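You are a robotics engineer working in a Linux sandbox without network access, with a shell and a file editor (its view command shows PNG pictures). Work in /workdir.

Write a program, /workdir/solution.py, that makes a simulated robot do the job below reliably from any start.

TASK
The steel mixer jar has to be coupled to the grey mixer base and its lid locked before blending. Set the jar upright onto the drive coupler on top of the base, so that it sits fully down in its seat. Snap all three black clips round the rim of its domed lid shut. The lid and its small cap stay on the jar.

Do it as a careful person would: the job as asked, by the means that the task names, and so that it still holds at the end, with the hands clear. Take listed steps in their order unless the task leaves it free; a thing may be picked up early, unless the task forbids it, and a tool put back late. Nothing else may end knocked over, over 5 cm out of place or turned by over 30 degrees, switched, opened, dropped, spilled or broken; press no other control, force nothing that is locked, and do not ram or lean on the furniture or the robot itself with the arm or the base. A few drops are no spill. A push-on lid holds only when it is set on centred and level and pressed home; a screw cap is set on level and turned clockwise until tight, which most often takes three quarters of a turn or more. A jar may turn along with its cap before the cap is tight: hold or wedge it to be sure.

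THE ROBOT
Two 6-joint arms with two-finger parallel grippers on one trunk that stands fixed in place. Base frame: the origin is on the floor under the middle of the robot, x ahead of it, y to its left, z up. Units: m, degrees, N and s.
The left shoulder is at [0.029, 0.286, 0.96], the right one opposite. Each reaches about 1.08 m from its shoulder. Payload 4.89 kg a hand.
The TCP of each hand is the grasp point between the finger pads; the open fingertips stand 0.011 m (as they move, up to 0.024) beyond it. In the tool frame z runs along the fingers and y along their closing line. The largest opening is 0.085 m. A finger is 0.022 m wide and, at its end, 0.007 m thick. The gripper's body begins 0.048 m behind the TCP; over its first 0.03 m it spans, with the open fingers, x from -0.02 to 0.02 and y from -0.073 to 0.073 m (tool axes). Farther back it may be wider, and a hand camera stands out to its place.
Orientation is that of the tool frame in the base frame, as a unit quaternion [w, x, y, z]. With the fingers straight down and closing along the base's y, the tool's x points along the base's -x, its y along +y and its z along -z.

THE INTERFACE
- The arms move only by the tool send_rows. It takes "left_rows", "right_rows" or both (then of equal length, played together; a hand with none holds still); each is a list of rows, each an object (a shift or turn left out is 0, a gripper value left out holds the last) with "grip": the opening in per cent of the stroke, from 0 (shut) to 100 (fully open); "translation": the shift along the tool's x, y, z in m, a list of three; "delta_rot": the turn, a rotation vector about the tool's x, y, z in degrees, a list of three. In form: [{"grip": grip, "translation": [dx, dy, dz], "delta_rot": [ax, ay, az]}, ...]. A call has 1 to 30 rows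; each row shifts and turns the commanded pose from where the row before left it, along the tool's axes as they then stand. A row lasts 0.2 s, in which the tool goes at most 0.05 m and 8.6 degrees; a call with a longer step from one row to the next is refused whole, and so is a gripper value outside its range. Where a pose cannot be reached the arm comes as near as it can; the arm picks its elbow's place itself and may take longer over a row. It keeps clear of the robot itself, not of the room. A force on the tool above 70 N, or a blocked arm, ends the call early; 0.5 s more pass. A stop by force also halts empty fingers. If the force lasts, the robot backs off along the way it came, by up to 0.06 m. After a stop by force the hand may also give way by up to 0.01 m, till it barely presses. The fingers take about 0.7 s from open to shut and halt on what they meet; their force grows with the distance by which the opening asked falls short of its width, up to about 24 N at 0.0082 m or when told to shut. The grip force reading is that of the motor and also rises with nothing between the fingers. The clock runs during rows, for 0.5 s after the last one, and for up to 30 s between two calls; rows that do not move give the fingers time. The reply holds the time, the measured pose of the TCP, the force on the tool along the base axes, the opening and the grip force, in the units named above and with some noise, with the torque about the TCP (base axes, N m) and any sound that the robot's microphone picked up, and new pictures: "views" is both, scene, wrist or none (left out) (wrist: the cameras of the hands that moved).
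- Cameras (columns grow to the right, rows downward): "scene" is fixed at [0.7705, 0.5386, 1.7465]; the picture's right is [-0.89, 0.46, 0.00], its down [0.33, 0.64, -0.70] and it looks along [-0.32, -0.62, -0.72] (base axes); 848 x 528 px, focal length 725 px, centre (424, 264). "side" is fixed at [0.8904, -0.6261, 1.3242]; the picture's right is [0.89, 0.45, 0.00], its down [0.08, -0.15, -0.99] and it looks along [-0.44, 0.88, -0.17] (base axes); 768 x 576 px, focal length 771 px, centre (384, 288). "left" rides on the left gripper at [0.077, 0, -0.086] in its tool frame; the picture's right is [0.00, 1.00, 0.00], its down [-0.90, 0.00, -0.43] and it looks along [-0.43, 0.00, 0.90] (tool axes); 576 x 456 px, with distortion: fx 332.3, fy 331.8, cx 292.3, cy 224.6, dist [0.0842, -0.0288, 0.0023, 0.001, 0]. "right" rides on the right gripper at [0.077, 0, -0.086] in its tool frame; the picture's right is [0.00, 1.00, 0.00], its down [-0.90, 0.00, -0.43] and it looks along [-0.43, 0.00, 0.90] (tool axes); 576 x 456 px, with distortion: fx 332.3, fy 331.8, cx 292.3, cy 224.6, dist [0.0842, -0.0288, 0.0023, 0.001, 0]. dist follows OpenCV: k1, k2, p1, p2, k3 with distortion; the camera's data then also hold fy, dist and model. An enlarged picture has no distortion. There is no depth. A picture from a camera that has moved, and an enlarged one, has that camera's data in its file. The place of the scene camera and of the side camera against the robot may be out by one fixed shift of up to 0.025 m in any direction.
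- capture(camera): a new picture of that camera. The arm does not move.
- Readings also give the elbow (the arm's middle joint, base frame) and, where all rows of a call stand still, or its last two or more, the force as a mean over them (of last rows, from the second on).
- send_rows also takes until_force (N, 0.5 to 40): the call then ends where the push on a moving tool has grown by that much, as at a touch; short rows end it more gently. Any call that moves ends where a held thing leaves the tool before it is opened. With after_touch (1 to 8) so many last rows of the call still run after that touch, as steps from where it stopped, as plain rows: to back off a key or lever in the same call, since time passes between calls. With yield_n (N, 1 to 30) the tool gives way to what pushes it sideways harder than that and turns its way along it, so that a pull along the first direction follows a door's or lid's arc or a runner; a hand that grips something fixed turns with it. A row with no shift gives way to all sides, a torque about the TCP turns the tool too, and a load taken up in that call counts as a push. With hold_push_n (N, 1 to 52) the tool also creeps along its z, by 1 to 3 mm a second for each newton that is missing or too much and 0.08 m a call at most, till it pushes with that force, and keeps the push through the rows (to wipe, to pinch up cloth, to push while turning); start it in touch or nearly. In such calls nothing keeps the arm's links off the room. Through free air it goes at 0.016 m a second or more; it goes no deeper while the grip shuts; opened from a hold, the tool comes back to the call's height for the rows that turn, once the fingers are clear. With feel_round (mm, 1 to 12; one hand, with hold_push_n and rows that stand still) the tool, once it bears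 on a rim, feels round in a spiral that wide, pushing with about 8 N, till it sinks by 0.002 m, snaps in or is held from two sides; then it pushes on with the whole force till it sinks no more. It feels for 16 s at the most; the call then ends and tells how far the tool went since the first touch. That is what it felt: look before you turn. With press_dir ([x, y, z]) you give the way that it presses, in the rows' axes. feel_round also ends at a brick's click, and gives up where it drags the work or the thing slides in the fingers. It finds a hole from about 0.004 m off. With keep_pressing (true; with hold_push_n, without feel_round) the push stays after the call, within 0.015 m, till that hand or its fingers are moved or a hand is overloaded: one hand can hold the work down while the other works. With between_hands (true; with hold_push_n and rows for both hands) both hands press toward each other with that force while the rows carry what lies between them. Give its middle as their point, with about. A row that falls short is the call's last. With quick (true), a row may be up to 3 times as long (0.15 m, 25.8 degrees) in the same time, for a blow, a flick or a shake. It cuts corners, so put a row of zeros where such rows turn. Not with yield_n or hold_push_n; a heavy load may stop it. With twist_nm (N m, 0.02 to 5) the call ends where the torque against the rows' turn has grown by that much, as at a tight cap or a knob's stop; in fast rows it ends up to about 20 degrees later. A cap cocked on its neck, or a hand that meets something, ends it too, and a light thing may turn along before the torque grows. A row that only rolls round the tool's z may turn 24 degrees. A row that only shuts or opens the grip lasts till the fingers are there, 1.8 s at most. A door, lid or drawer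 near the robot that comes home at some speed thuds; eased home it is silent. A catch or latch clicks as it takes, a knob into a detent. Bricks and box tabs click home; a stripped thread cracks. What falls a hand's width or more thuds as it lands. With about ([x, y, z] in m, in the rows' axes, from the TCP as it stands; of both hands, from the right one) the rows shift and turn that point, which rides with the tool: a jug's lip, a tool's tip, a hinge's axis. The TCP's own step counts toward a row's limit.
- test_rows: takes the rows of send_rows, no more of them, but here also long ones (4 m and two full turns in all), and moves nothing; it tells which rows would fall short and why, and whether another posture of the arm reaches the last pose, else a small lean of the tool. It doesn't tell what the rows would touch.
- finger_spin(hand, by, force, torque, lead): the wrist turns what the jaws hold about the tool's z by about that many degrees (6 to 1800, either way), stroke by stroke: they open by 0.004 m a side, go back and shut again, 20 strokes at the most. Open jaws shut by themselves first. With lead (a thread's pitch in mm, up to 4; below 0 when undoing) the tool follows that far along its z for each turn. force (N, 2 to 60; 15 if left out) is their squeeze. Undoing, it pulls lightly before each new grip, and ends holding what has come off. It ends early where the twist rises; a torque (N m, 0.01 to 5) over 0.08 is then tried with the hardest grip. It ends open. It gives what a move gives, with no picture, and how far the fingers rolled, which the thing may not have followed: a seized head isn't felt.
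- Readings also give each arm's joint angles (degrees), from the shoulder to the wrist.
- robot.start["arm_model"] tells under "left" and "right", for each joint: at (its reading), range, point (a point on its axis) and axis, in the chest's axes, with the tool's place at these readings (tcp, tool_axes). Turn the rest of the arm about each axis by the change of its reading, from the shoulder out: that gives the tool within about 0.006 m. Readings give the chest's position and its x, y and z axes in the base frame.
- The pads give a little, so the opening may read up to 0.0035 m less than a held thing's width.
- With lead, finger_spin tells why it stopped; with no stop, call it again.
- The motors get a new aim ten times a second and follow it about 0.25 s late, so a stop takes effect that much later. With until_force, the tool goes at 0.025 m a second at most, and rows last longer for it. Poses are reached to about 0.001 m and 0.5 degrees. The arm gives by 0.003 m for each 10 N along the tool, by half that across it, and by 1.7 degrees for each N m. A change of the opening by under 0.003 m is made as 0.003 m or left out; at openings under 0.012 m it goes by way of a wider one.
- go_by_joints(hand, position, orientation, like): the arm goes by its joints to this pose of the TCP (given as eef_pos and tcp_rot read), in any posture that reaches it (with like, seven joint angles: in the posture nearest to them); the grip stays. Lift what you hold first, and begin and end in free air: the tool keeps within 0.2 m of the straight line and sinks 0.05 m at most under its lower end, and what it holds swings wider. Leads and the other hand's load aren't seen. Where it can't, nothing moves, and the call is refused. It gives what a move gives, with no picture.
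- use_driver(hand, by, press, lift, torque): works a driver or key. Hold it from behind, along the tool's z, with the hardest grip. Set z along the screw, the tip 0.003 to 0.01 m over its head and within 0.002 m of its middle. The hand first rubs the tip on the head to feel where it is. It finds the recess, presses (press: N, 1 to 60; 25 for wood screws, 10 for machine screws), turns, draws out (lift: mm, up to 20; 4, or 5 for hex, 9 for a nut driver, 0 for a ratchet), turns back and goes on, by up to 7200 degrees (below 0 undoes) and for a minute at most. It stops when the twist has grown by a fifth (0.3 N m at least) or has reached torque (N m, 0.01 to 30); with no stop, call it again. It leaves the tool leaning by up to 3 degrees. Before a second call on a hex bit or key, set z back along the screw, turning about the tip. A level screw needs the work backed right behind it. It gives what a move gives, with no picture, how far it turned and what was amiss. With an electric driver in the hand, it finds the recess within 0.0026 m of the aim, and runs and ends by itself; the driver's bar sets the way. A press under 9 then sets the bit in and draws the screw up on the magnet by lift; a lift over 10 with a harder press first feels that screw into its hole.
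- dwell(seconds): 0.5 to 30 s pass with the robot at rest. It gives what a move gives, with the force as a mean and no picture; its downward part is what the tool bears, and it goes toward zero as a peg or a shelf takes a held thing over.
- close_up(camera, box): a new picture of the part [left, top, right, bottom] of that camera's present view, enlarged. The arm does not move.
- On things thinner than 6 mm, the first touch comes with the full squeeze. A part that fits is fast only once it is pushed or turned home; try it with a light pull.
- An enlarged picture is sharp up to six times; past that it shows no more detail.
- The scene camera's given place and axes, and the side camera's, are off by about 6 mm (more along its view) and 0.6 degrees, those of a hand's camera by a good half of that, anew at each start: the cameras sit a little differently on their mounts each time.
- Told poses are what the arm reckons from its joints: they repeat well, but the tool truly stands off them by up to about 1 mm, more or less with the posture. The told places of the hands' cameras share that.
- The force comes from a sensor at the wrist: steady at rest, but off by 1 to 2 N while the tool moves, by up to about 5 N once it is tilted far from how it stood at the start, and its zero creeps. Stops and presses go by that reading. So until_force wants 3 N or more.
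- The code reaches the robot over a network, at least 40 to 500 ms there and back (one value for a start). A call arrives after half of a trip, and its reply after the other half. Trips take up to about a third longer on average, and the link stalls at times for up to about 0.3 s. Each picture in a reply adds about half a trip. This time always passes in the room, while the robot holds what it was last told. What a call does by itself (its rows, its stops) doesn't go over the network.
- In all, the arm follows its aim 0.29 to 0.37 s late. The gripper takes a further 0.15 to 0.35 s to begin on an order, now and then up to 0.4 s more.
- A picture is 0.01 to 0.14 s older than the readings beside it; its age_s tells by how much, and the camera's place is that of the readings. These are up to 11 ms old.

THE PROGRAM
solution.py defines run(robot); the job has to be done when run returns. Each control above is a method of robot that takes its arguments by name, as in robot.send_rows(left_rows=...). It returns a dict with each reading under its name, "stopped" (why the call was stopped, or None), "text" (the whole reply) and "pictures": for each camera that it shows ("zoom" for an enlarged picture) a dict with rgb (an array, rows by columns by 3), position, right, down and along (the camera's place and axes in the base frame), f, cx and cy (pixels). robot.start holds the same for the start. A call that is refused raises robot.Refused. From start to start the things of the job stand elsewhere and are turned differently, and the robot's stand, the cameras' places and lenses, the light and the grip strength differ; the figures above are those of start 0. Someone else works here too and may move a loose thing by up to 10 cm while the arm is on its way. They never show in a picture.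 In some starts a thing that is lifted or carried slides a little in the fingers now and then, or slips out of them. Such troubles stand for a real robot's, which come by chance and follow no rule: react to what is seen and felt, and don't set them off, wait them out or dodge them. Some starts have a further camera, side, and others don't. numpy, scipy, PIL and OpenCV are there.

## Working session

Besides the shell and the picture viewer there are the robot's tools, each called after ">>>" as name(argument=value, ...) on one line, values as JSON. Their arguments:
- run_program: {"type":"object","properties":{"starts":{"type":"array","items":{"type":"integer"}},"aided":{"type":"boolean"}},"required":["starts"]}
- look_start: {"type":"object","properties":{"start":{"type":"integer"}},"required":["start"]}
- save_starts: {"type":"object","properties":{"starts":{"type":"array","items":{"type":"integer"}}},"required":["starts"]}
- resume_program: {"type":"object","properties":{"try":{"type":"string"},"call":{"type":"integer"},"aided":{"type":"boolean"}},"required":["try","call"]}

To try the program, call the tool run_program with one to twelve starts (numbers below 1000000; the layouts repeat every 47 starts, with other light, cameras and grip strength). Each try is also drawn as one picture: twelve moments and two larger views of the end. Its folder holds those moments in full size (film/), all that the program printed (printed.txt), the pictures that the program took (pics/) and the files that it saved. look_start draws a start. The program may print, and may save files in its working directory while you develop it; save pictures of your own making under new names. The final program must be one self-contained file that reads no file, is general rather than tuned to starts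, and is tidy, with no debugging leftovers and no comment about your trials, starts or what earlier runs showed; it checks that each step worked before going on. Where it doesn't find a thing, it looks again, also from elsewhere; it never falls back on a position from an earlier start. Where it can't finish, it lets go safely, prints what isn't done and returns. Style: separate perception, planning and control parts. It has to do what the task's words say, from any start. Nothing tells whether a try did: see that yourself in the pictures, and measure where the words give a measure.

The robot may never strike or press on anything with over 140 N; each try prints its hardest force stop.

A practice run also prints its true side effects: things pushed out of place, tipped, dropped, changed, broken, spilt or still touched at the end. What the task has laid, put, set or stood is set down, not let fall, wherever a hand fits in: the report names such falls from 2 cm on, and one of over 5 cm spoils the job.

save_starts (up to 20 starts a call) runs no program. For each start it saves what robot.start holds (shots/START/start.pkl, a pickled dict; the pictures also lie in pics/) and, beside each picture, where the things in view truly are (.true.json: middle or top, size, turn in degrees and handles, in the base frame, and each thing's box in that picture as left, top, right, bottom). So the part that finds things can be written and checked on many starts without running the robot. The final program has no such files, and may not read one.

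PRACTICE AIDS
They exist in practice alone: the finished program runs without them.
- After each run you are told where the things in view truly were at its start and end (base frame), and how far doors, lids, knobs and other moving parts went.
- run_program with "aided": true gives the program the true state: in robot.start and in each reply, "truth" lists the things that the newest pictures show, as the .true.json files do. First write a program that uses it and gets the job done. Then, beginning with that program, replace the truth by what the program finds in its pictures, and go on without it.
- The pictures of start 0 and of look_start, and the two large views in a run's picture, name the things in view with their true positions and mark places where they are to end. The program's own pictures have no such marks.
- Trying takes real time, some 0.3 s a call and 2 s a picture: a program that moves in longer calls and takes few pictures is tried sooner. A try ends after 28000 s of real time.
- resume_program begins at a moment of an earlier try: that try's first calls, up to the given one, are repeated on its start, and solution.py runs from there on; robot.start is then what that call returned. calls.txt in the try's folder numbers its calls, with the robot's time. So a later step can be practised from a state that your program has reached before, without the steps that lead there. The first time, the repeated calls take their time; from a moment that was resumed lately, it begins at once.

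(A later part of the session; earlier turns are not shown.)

View /workdir/dev/m_scene0.png

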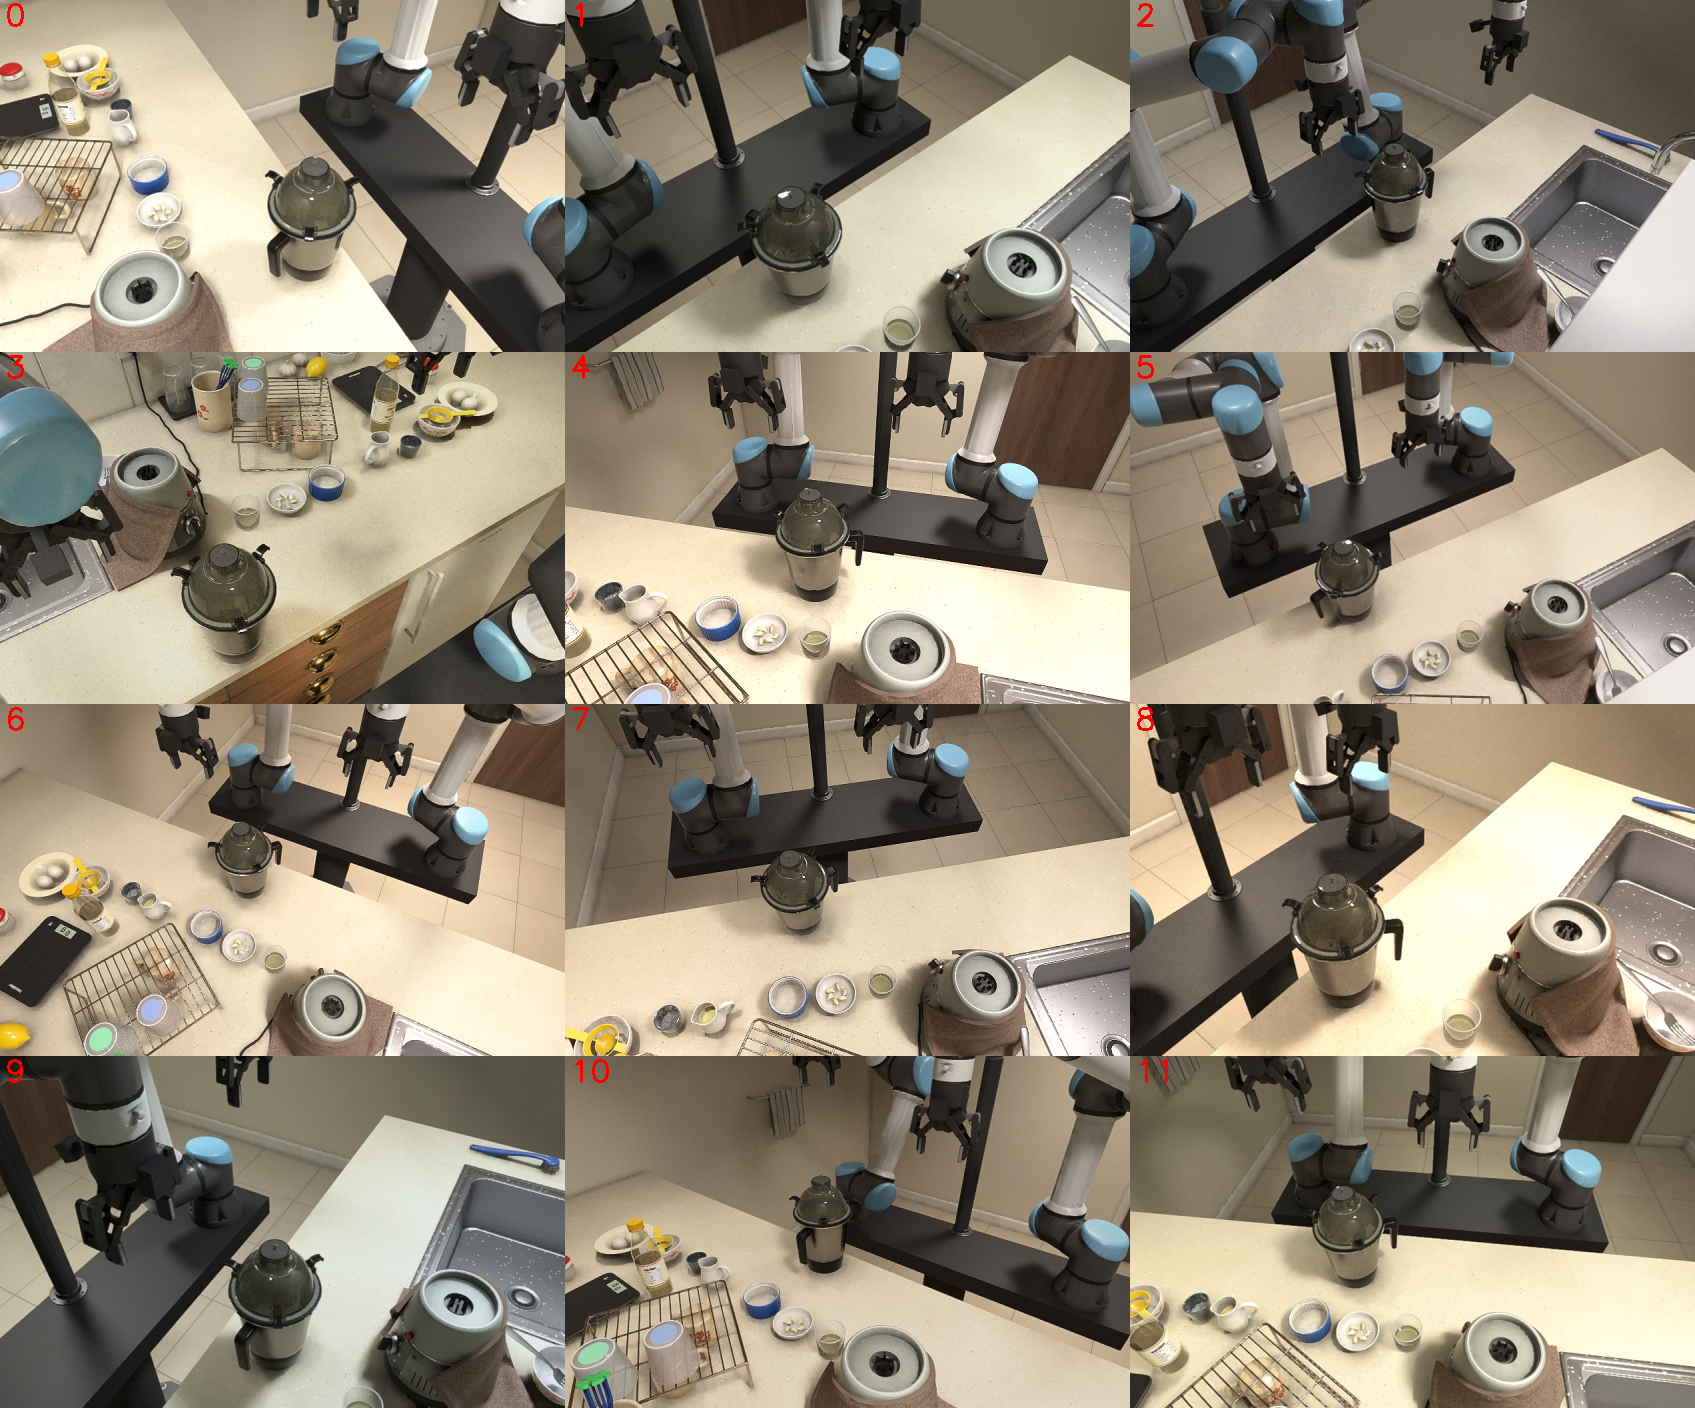

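View /workdir/dev/m_scene1.png

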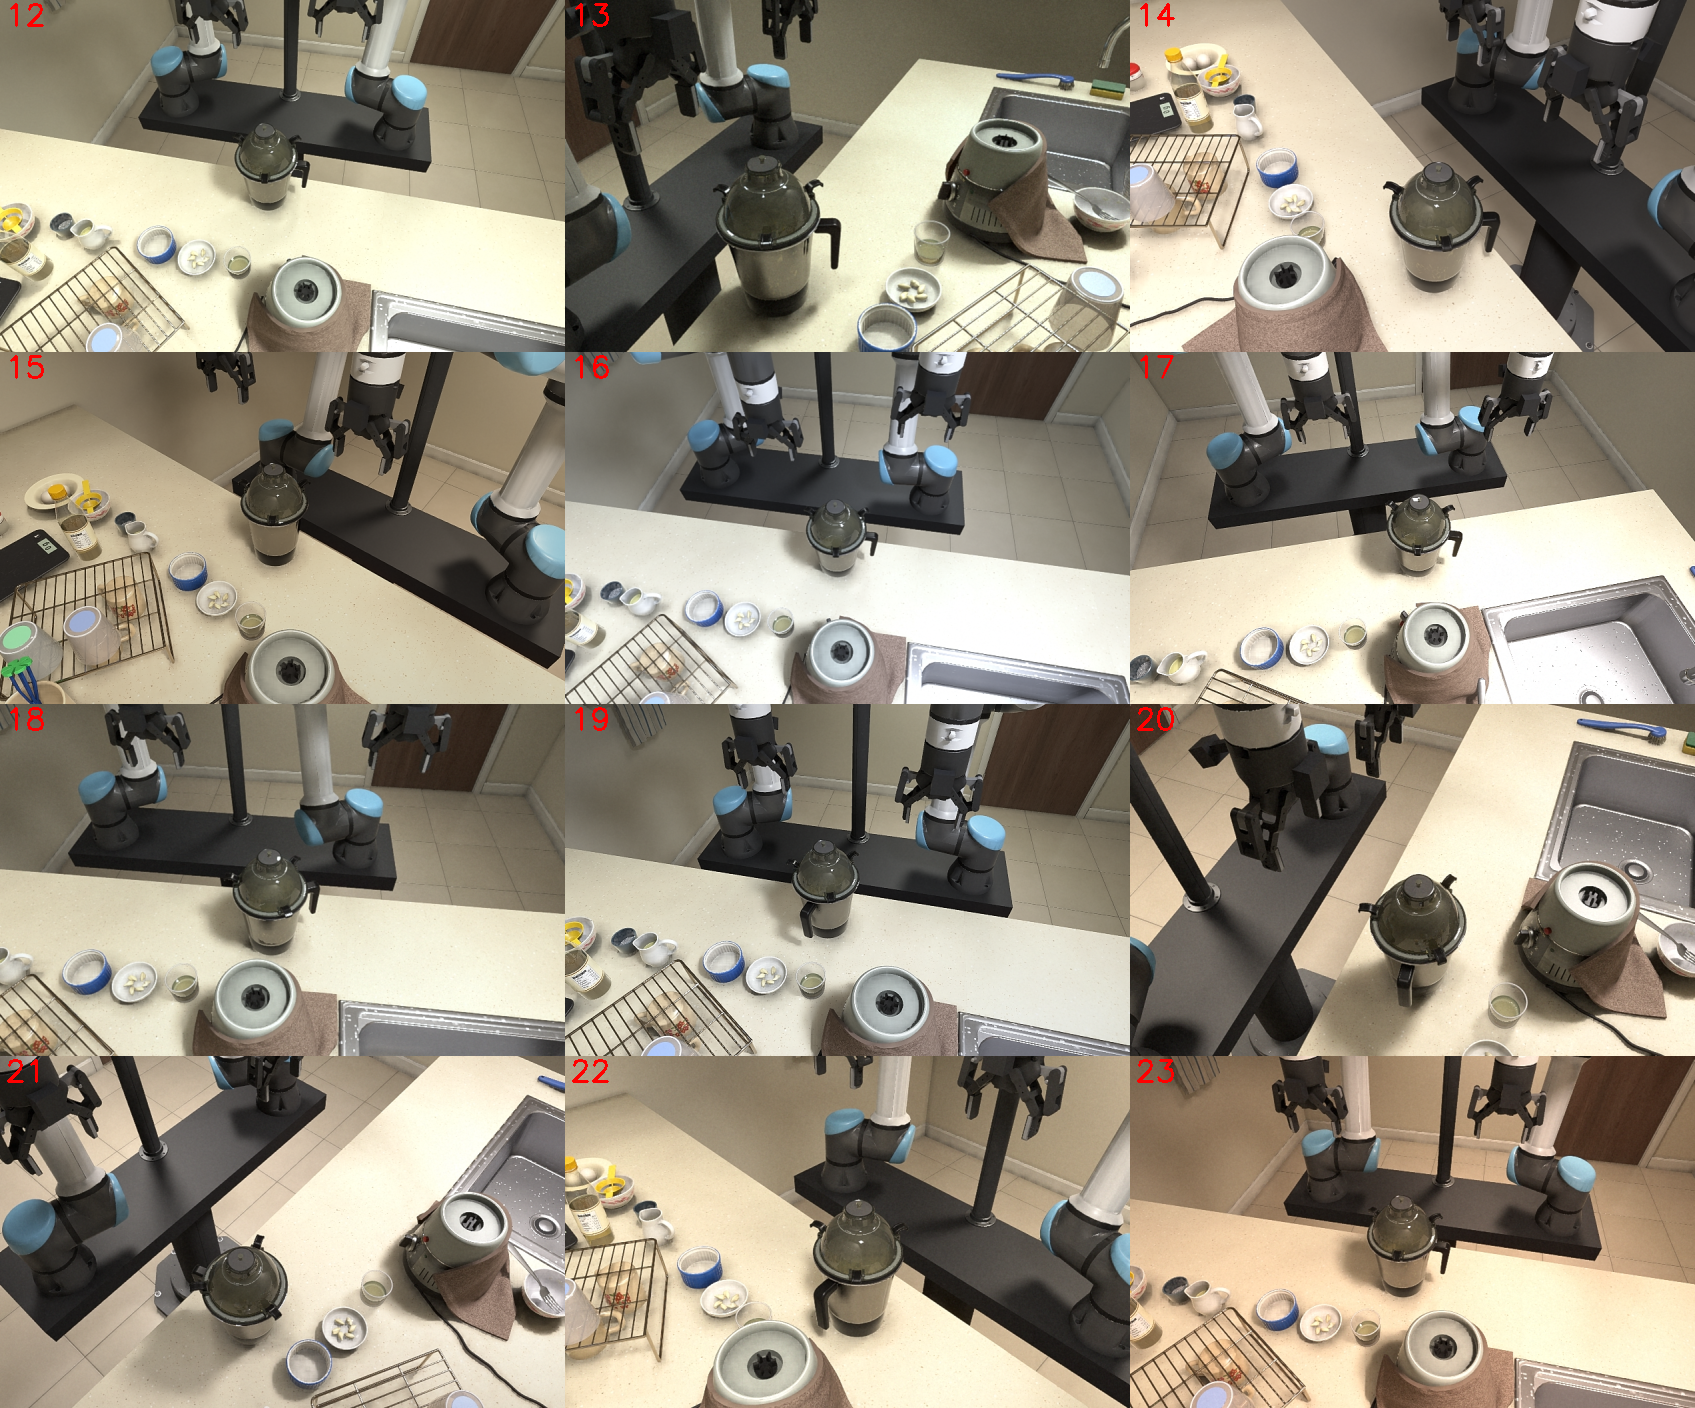

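```bash
cd /workdir; python3 - <<'E'
import json,glob
seen={}
for f in sorted(glob.glob('shots/2/pics/*.true.json'))+sorted(glob.glob('shots/15/pics/*.true.json')):
    for t in json.load(open(f))['things']:
        if t['name'] not in seen: seen[t['name']]=t; print(f,t)
E
cat > solution.py <<'E'
import numpy as np, cv2
def run(robot):
    T=robot.start['truth']
    print(T)
    robot.close_up(camera='side', box=[230,270,450,576])
    robot.close_up(camera='side', box=[330,330,450,500])
    robot.close_up(camera='side', box=[230,280,370,420])
    robot.close_up(camera='scene', box=[380,220,560,430])
    robot.close_up(camera='scene', box=[130,360,310,510])
    r=robot.close_up(camera='side', box=[500,340,768,576])
    print(r['text'])
    print({k:v for k,v in r['pictures']['zoom'].items() if k!='rgb'}, r['pictures']['zoom']['rgb'].shape)
    print([a for a in dir(robot) if not a.startswith('_')])
E
```

```text
shots/2/pics/000_left.true.json {'name': 'steel mixer jar', 'centre': [0.405, 0.13, 0.986], 'size': [0.192, 0.16, 0.171], 'yaw': 75.0, 'tilt': 0, 'foot_top_z': [0.9, 1.071], 'handles': [[0.428, 0.213, 1.003]], 'box': [-9, -12, 105, 131]}
shots/2/pics/000_left.true.json {'name': 'mixer jar seat', 'top': [0.7, 0.1, 1.08], 'size': [0.113, 0.113], 'yaw': -90.0}
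shots/2/pics/000_left.true.json {'name': 'lid clip', 'centre': [0.348, 0.055, 1.094], 'handles': [[0.338, 0.044, 1.1]], 'moves': 'turns', 'axis': [-0.75, 0.66, 0.0], 'pivot': [0.352, 0.06, 1.086], 'now': 95.0, 'shut_open': [0.0, 95.0]}
shots/2/pics/000_left.true.json {'name': 'small feed cap', 'centre': [0.401, 0.115, 1.165], 'size': [0.052, 0.052, 0.027], 'yaw': 75.0, 'tilt': 0, 'foot_top_z': [1.152, 1.179]}
shots/2/pics/000_left.true.json {'name': 'domed lid', 'centre': [0.401, 0.115, 1.111], 'size': [0.16, 0.16, 0.098], 'yaw': 75.0, 'tilt': 0, 'foot_top_z': [1.062, 1.16]}
shots/2/pics/000_left.true.json {'name': 'overload reset button', 'centre': [0.645, 0.039, 1.032], 'moves': 'slides', 'axis': [0.66, 0.73, -0.19], 'now': -0.0, 'shut_open': [0.0, 0.003]}
shots/2/pics/000_left.true.json {'name': 'speed dial', 'centre': [0.612, 0.053, 0.97], 'handles': [[0.605, 0.049, 0.971]], 'moves': 'turns', 'axis': [0.87, 0.46, -0.19], 'pivot': [0.62, 0.057, 0.968], 'now': 0.0, 'shut_open': [0.0, 120.0], 'box': [-6, 226, 24, 258]}
shots/2/pics/000_left.true.json {'name': 'drive coupler', 'centre': [0.7, 0.1, 1.075], 'moves': 'turns', 'axis': [0.0, 0.0, 1.0], 'pivot': [0.7, 0.1, 1.08], 'now': -0.0, 'shut_open': [0.0, 360.0], 'box': [-8, 350, 17, 384]}
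shots/2/pics/000_left.true.json {'name': 'small glass', 'centre': [0.615, -0.075, 0.931], 'size': [0.066, 0.064, 0.062], 'yaw': -90.0, 'tilt': 0, 'foot_top_z': [0.9, 0.962]}
shots/2/pics/000_left.true.json {'name': 'peeled garlic clove', 'centre': [0.597, -0.176, 0.912], 'size': [0.024, 0.012, 0.011], 'yaw': -167.0, 'tilt': 21, 'foot_top_z': [0.904, 0.92]}
shots/2/pics/000_left.true.json {'name': 'mixer grinder', 'centre': [0.7, 0.1, 0.998], 'size': [0.199, 0.199, 0.196], 'yaw': -90.0, 'tilt': 0, 'foot_top_z': [0.9, 1.096], 'box': [-9, 217, 87, 415]}
shots/15/pics/000_left.true.json {'name': 'ramekin', 'centre': [0.605, -0.245, 0.923], 'size': [0.09, 0.088, 0.046], 'yaw': -90.0, 'tilt': 0, 'foot_top_z': [0.9, 0.946], 'box': [50, 256, 128, 311]}
shots/15/pics/000_left.true.json {'name': 'oil bottle cap', 'centre': [0.72, -0.515, 1.113], 'size': [0.034, 0.034, 0.016], 'yaw': -80.0, 'tilt': 0, 'foot_top_z': [1.105, 1.121]}
```

>>> run_program(starts=[0], aided=true)

```text
start 0: the program ran to its end; ended at 3 s after 6 calls; force stops 0; side effects: none; picture: runs/003_start0/film.png
truly, at the start (base frame, m): steel mixer jar middle [0.495, 0.066, 0.986], turned 23.0 degrees; mixer jar seat top [0.8, 0.1, 1.08], turned -90.0 degrees; lid clip middle [0.4, 0.065, 1.094], turned to 95.0 degrees (shut 0.0, open 95.0); lid clip middle [0.519, -0.01, 1.094], turned to 95.0 degrees (shut 0.0, open 95.0); lid clip middle [0.523, 0.127, 1.094], turned to 95.0 degrees (shut 0.0, open 95.0); small feed cap middle [0.48, 0.06, 1.165], turned 23.0 degrees; domed lid middle [0.48, 0.06, 1.111], turned 23.0 degrees
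truly, at the end (base frame, m): steel mixer jar middle [0.495, 0.066, 0.986], turned 23.0 degrees; mixer jar seat top [0.8, 0.1, 1.08], turned -90.0 degrees; lid clip middle [0.4, 0.065, 1.094], turned to 95.0 degrees (shut 0.0, open 95.0); lid clip middle [0.519, -0.01, 1.094], turned to 95.0 degrees (shut 0.0, open 95.0); lid clip middle [0.523, 0.127, 1.094], turned to 95.0 degrees (shut 0.0, open 95.0); small feed cap middle [0.48, 0.06, 1.165], turned 23.0 degrees; domed lid middle [0.48, 0.06, 1.111], turned 23.0 degrees
truly, parts that move: lid clip turns from 0 (shut) to 95 (open) degrees: 95 at the start, 95 to 95 on the way, 95 at the end; lid clip turns from 0 (shut) to 95 (open) degrees: 95 at the start, 95 to 95 on the way, 95 at the end; lid clip turns from 0 (shut) to 95 (open) degrees: 95 at the start, 95 to 95 on the way, 95 at the end
[{'name': 'steel mixer jar', 'centre': [0.495, 0.066, 0.986], 'size': [0.192, 0.16, 0.171], 'yaw': 23.0, 'tilt': 0, 'foot_top_z': [0.9, 1.071], 'handles': [[0.574, 0.099, 1.003]]}, {'name': 'mixer jar seat', 'top': [0.8, 0.1, 1.08], 'size': [0.113, 0.113], 'yaw': -90.0}, {'name': 'lid clip', 'centre': [0.4, 0.065, 1.094], 'handles': [[0.385, 0.065, 1.1]], 'moves': 'turns', 'axis': [0.06, 1.0, 0.0], 'pivot': [0.407, 0.064, 1.086], 'now': 95.0, 'shut_open': [0.0, 95.0]}, {'name': 'lid clip', 'centre': [0.519, -0.01, 1.094], 'handles': [[0.526, -0.023, 1.1]], 'moves': 'turns', 'axis': [-0.87, -0.49, 0.0], 'pivot': [0.516, -0.004, 1.086], 'now': 95.0, 'shut_open': [0.0, 95.0]}, {'name': 'lid clip', 'centre': [0.523, 0.127, 1.094], 'handles': [[0.532, 0.14, 1.1]], 'moves': 'turns', 'axis': [0.84, -0.54, 0.0], 'pivot': [0.52, 0.122, 1.086], 'now': 95.0, 'shut_open': [0.0, 95.0]}, {'name': 'small feed cap', 'centre': [0.48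, 0.06, 1.165], 'size': [0.052, 0.052, 0.027], 'yaw': 23.0, 'tilt': 0, 'foot_top_z': [1.152, 1.179]}, {'name': 'domed lid', 'centre': [0.48, 0.06, 1.111], 'size': [0.16, 0.16, 0.098], 'yaw': 23.0, 'tilt': 0, 'foot_top_z': [1.062, 1.16]}]
2.44 times; it has an f, cx and cy of its own
{'position': array([ 0.8904, -0.6261,  1.3242]), 'right': array([0.894, 0.448, 0.   ]), 'down': array([ 0.0771, -0.1539, -0.9851]), 'along': array([-0.4413,  0.8807, -0.1722]), 'f': 1882.7, 'cx': -169.2, 'cy': -126.9, 'age_s': 0.027} (576, 768, 3)
['Refused', 'start']
```

```bash
cd /workdir; ls -R runs/003_start0; python3 - <<'E'
import cv2,glob,numpy as np
fs=sorted(glob.glob('runs/003_start0/pics/*zoom*.png'))
ims=[cv2.imread(f) for f in fs]
print([i.shape for i in ims])
ims=[cv2.resize(i,(768,576)) if i.shape[0]==576 else cv2.copyMakeBorder(i[:,40:808],0,48,0,0,0) for i in ims]
cv2.imwrite('dev/a.png',np.vstack([np.hstack(ims[0:2]),np.hstack(ims[2:4]),np.hstack(ims[4:6])]))
E
```

```text
runs/003_start0:
calls.txt
film
film.png
pics
printed.txt
solution.py

runs/003_start0/film:
00_0s.png
01_0s.png
02_0s.png
03_0s.png
04_0s.png
05_0s.png
06_3s.png
07_3s.png
08_3s.png
09_3s.png
10_3s.png
11_3s.png

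runs/003_start0/pics:
000_left.json
000_left.png
000_right.json
000_right.png
000_scene.json
000_scene.png
000_side.json
000_side.png
001_zoom.json
001_zoom.png
002_zoom.json
002_zoom.png
003_zoom.json
003_zoom.png
004_zoom.json
004_zoom.png
005_zoom.json
005_zoom.png
006_zoom.json
006_zoom.png
[(576, 768, 3), (576, 768, 3), (576, 768, 3), (528, 848, 3), (528, 848, 3), (576, 768, 3)]
```

View /workdir/dev/a.png

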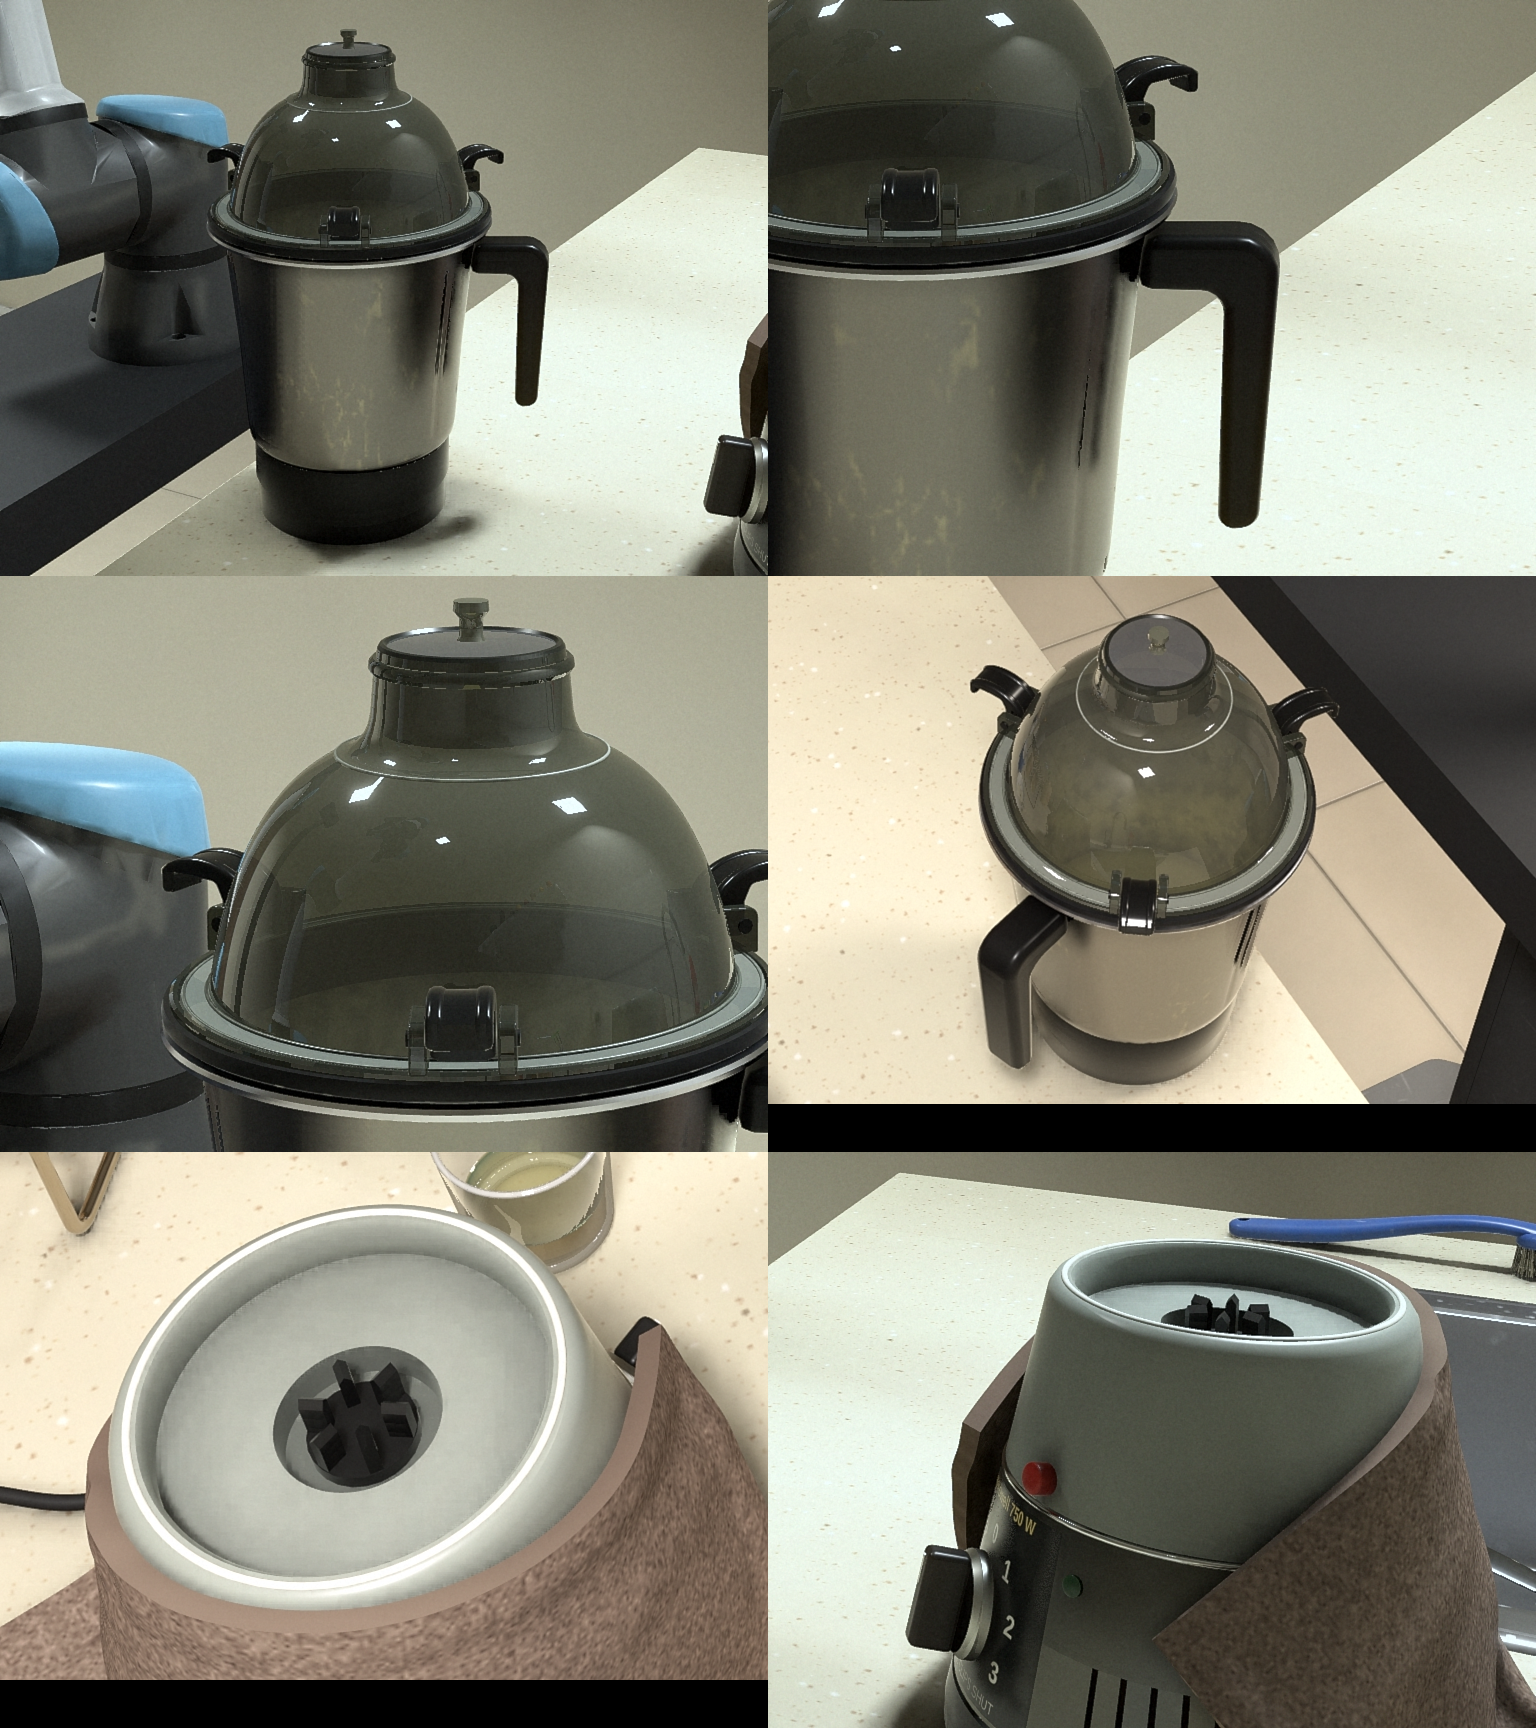

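```bash
cd /workdir; python3 - <<'E'
import pickle,cv2,numpy as np
ims=[]
for s in range(1,13):
    d=pickle.load(open(f'/workdir/shots/{s}/start.pkl','rb'))
    p=d['pictures']['side']
    print(s,p['position'],p['along'],p['f'], d['pictures']['left']['f'],d['pictures']['left']['dist'])
    im=cv2.resize(p['rgb'][...,::-1],(420,315),interpolation=cv2.INTER_AREA).copy()
    cv2.putText(im,str(s),(5,25),0,1,(0,0,255),2)
    ims.append(im)
cv2.imwrite(f'/workdir/dev/a.png',np.vstack([np.hstack(ims[i*4:i*4+4]) for i in range(3)]))
E
```

```text
1 [-0.044  -0.6083  1.2942] [ 0.5439  0.8209 -0.1742] 791.3 332.3 [ 0.0842 -0.0288  0.0023  0.001   0.    ]
2 [0.3202 0.9628 1.4513] [ 0.0949 -0.9496 -0.2988] 791.3 332.3 [ 0.0842 -0.0288  0.0023  0.001   0.    ]
3 [1.0322 0.9281 1.5284] [-0.5432 -0.776  -0.3204] 791.3 332.3 [ 0.0842 -0.0288  0.0023  0.001   0.    ]
4 [ 0.4872 -0.7503  1.2751] [-0.0214  0.9911 -0.1314] 791.3 332.3 [ 0.0842 -0.0288  0.0023  0.001   0.    ]
5 [0.7443 0.6449 1.4588] [-0.2286 -0.8857 -0.4041] 752.4 332.3 [ 0.0842 -0.0288  0.0023  0.001   0.    ]
6 [1.1316 0.9115 1.4413] [-0.5122 -0.8209 -0.2526] 791.3 332.3 [ 0.0842 -0.0288  0.0023  0.001   0.    ]
7 [ 0.3287 -1.0761  1.5896] [ 0.1171  0.9155 -0.3849] 791.3 332.3 [ 0.0842 -0.0288  0.0023  0.001   0.    ]
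8 [0.516  0.7825 1.4078] [-0.0438 -0.9567 -0.2877] 735.8 332.3 [ 0.0842 -0.0288  0.0023  0.001   0.    ]
9 [1.0303 0.9191 1.6193] [-0.4691 -0.7831 -0.4083] 791.3 332.3 [ 0.0842 -0.0288  0.0023  0.001   0.    ]
10 [ 0.5028 -1.1715  1.5874] [-0.03    0.9237 -0.3818] 791.3 332.3 [ 0.0842 -0.0288  0.0023  0.001   0.    ]
11 [ 0.3878 -0.7797  1.4181] [ 0.015   0.9374 -0.3478] 791.3 332.3 [ 0.0842 -0.0288  0.0023  0.001   0.    ]
12 [0.0504 0.6563 1.4842] [ 0.5394 -0.7469 -0.3888] 791.3 332.3 [ 0.0842 -0.0288  0.0023  0.001   0.    ]
```

View /workdir/dev/a.png

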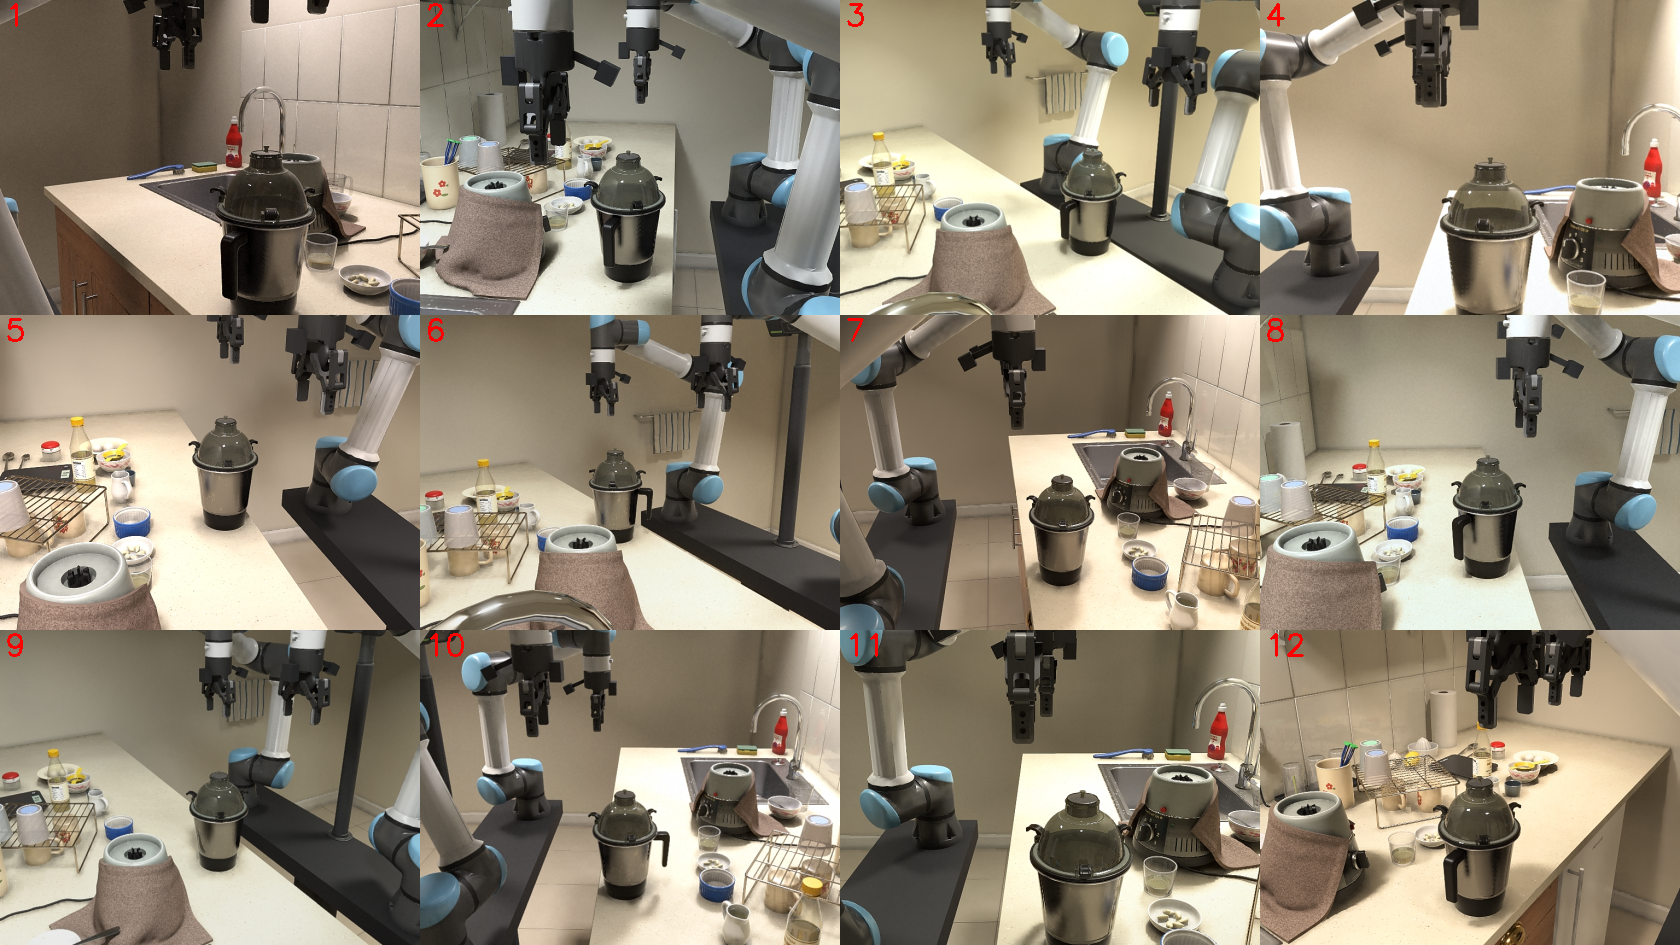

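```bash
cd /workdir; cat > dev/rect.py <<'E'
import json,cv2,numpy as np
def load(f):
    p=json.load(open(f[:-4]+'.json')); p={k:(np.array(v) if isinstance(v,list) else v) for k,v in p.items()}; p['rgb']=cv2.imread(f)[...,::-1].copy(); return p
def proj(p,X):
    d=X-p['position']; z=d@p['along']; x=d@p['right']/z; y=d@p['down']/z
    if 'dist' in p:
        k1,k2,p1,p2,k3=p['dist']; r2=x*x+y*y; g=1+k1*r2+k2*r2**2+k3*r2**3
        x,y=x*g+2*p1*x*y+p2*(r2+2*x*x),y*g+p1*(r2+2*y*y)+2*p2*x*y
    return np.stack([p['f']*x+p['cx'],p.get('fy',p['f'])*y+p['cy']],-1)
def rect(p,o,u,v,ur,vr,res,grid=0.01,gamma=0.6):
    us=np.arange(ur[0],ur[1],res); vs=np.arange(vr[1],vr[0],-res)
    X=np.array(o)+us[None,:,None]*np.array(u)+vs[:,None,None]*np.array(v)
    q=(proj(p,X)-0.5).astype(np.float32)
    im=cv2.remap(p['rgb'][...,::-1],q[...,0],q[...,1],cv2.INTER_CUBIC)
    im=(255*(im/255.)**gamma).astype(np.uint8)
    if grid:
        o2=im.copy()
        for a in np.arange(np.ceil(ur[0]/grid),ur[1]/grid):
            x=int(round((a*grid-ur[0])/res)); cv2.line(o2,(x,0),(x,im.shape[0]),(0,0,255),1); cv2.putText(im,'%d'%round(a*grid*1000),(x+1,12),0,0.38,(255,0,0),1);cv2.putText(o2,'%d'%round(a*grid*1000),(x+1,12),0,0.38,(255,0,0),1)
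        for a in np.arange(np.ceil(vr[0]/grid),vr[1]/grid):
            y=int(round((vr[1]-a*grid)/res)); cv2.line(o2,(0,y),(im.shape[1],y),(0,0,255),1); cv2.putText(im,'%d'%round(a*grid*1000),(1,y-1),0,0.38,(255,0,0),1);cv2.putText(o2,'%d'%round(a*grid*1000),(1,y-1),0,0.38,(255,0,0),1)
        im=cv2.addWeighted(im,0.65,o2,0.35,0)
    return im
E
python3 - <<'E'
import sys; sys.path.insert(0,'dev')
from rect import *
p=load('runs/003_start0/pics/001_zoom.png')
a=np.radians(23); u=[np.cos(a),np.sin(a),0]
# put the knob top where it is known to be
X=np.array([0.48,0.06,1.179]); print(proj(p,X))
d=proj(p,X)-np.array([349.0,31.5]); z=(X-p['position'])@p['along']
sh=(p['right']*d[0]+p['down']*d[1])*z/p['f']; print(sh)
p['position']=p['position']+sh
cv2.imwrite('dev/a.png',rect(p,[0.48,0.06,0.9],u,[0,0,1],(-0.11,0.13),(-0.04,0.29),0.00028))
E
```

```text
[360.14384914  44.29937249]
[ 0.00611088  0.00168692 -0.00703689]
```

View /workdir/dev/a.png

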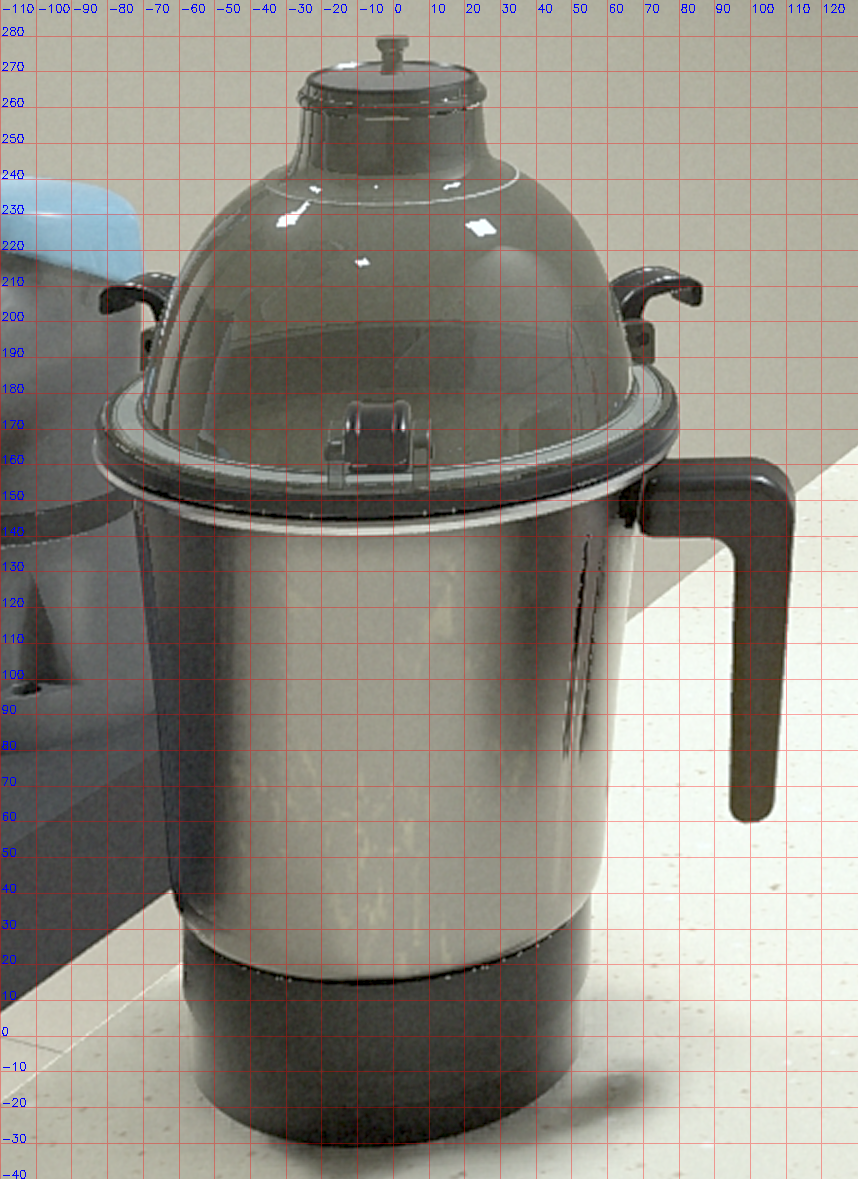

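```bash
cd /workdir; cat > dev/xlib.py <<'E'
import numpy as np, cv2
from scipy.spatial.transform import Rotation as Rot
np.set_printoptions(precision=4, suppress=True, linewidth=160)
UP=np.array([0,0,1.])
def pose(R,p):
    T=np.eye(4); T[:3,:3]=R; T[:3,3]=p; return T
def radial(a): return np.array([np.cos(np.radians(a)),np.sin(np.radians(a)),0])
def tool(az,lean,flip=False):
    """tool leaning out toward azimuth az by lean from straight down; camera outside unless flip"""
    e=radial(az); l=np.radians(lean)
    z=-UP*np.cos(l)-e*np.sin(l); x=e*np.cos(l)-UP*np.sin(l)
    if flip: x=-x
    return np.column_stack([x,np.cross(z,x),z])
class Arm:
    def __init__(s,robot,side):
        s.robot=robot; s.side=side; s.read(robot.start); s.cmd=s.T.copy()
    def read(s,r):
        s.r=r; k=s.side+'_'
        if k+'eef_pos' not in r: return
        q=r[k+'tcp_rot']; s.T=pose(Rot.from_quat([q[1],q[2],q[3],q[0]]).as_matrix(),r[k+'eef_pos'])
        s.F=np.array(r[k+'wrist_force']); s.M=np.array(r[k+'wrist_torque']); s.open=r[k+'opening']; s.q=r[k+'joint angles']; s.gf=r[k+'grip_force']
    def show(s,tag=''):
        d=np.linalg.inv(s.cmd)@s.T
        print(tag,s.side,'t',s.r.get('time_s'),'p',s.T[:3,3],'err',(s.T[:3,3]-s.cmd[:3,3])*1000,'rot',np.degrees(Rot.from_matrix(d[:3,:3]).as_rotvec()).round(2),'F',s.F,'M',s.M,'open',s.open,s.gf,'q',s.q,'stop',s.r['stopped'],{k:v for k,v in s.r.items() if 'sound' in k or 'heard' in k})
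    def rows(s,Ts,grip=None):
        out=[];A=s.cmd
        for B in Ts:
            d=np.linalg.inv(A)@B
            r={'translation':d[:3,3].tolist(),'delta_rot':np.degrees(Rot.from_matrix(d[:3,:3]).as_rotvec()).tolist()}
            if grip is not None: r['grip']=grip
            out.append(r);A=B
        return out
    def path(s,Ts,grip=None,**kw):
        for i in range(0,len(Ts),30):
            c=Ts[i:i+30]; k=dict(kw)
            if i+30<len(Ts): k.pop('views',None)
            r=s.robot.send_rows(**{s.side+'_rows':s.rows(c,grip)},**k)
            s.read(r); s.cmd=c[-1].copy()
            if r['stopped']: s.cmd=s.T.copy(); break
        return r
    def line(s,B,step=0.04,turn=8,A=None):
        A=s.cmd if A is None else A
        rv=Rot.from_matrix(A[:3,:3].T@B[:3,:3]).as_rotvec()
        n=int(max(1,np.ceil(np.linalg.norm(B[:3,3]-A[:3,3])/step),np.ceil(np.degrees(np.linalg.norm(rv))/turn)))
        return [pose(A[:3,:3]@Rot.from_rotvec(rv*t).as_matrix(),A[:3,3]+(B[:3,3]-A[:3,3])*t) for t in np.arange(1,n+1)/n]
    def go(s,B,step=0.04,turn=8,grip=None,**kw): return s.path(s.line(B,step,turn),grip,**kw)
    def shift(s,d,step=0.04,**kw):
        B=s.cmd.copy(); B[:3,3]+=d; return s.go(B,step,**kw)
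    def grip(s,g,**kw): return s.path([s.cmd],g,**kw)
def thing(r,name):
    return [t for t in r.get('truth',[]) if t['name']==name]
def jar_truth(robot,tag=''):
    r=robot.capture(camera='scene')
    for n in ('steel mixer jar','domed lid'):
        for t in thing(r,n): print('   ',tag,n,t['centre'],t['yaw'],t['tilt'],t['foot_top_z'])
    print('    clips',[t['now'] for t in thing(r,'lid clip')])
    return r
E
cat > dev/x1.py <<'E'
def run(robot):
    L=Arm(robot,'left');R=Arm(robot,'right')
    lid=thing(robot.start,'domed lid')[0]; c=np.array(lid['centre']); c[2]=0.9; yaw=lid['yaw']
    e=radial(yaw)
    R.shift([-0.03,-0.2,0.05]); R.show()
    for lean,z in ((25,0.125),(60,0.125),(10,0.125)):
        G=pose(tool(yaw,lean),c+0.104*e+z*UP+tool(yaw,lean)[:,2]*-0.005)
        pre=G.copy(); pre[:3,3]-=0.09*G[:3,2]
        L.go(pre,grip=55,views='wrist'); L.show('pre')
        L.go(G,0.02); L.show('at')
        r=L.grip(0,views='wrist'); L.show('shut'); print(r['text'])
        L.shift([0,0,0.03],0.005,views='wrist'); L.show('lift')
        L.read(robot.dwell(seconds=1)); L.show('dwell')
        jar_truth(robot); robot.capture(camera='side')
        L.read(robot.dwell(seconds=5)); L.show('dwell')
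        jar_truth(robot)
        L.shift([0,0,-0.03],0.005); L.show('down')
        L.grip(55); L.go(pre)
        r=jar_truth(robot)
        lid=thing(r,'domed lid')[0]; c=np.array(lid['centre']); c[2]=0.9; yaw=lid['yaw']; e=radial(yaw)
E
cat dev/xlib.py dev/x1.py > solution.py
```

```text
(no output)
```

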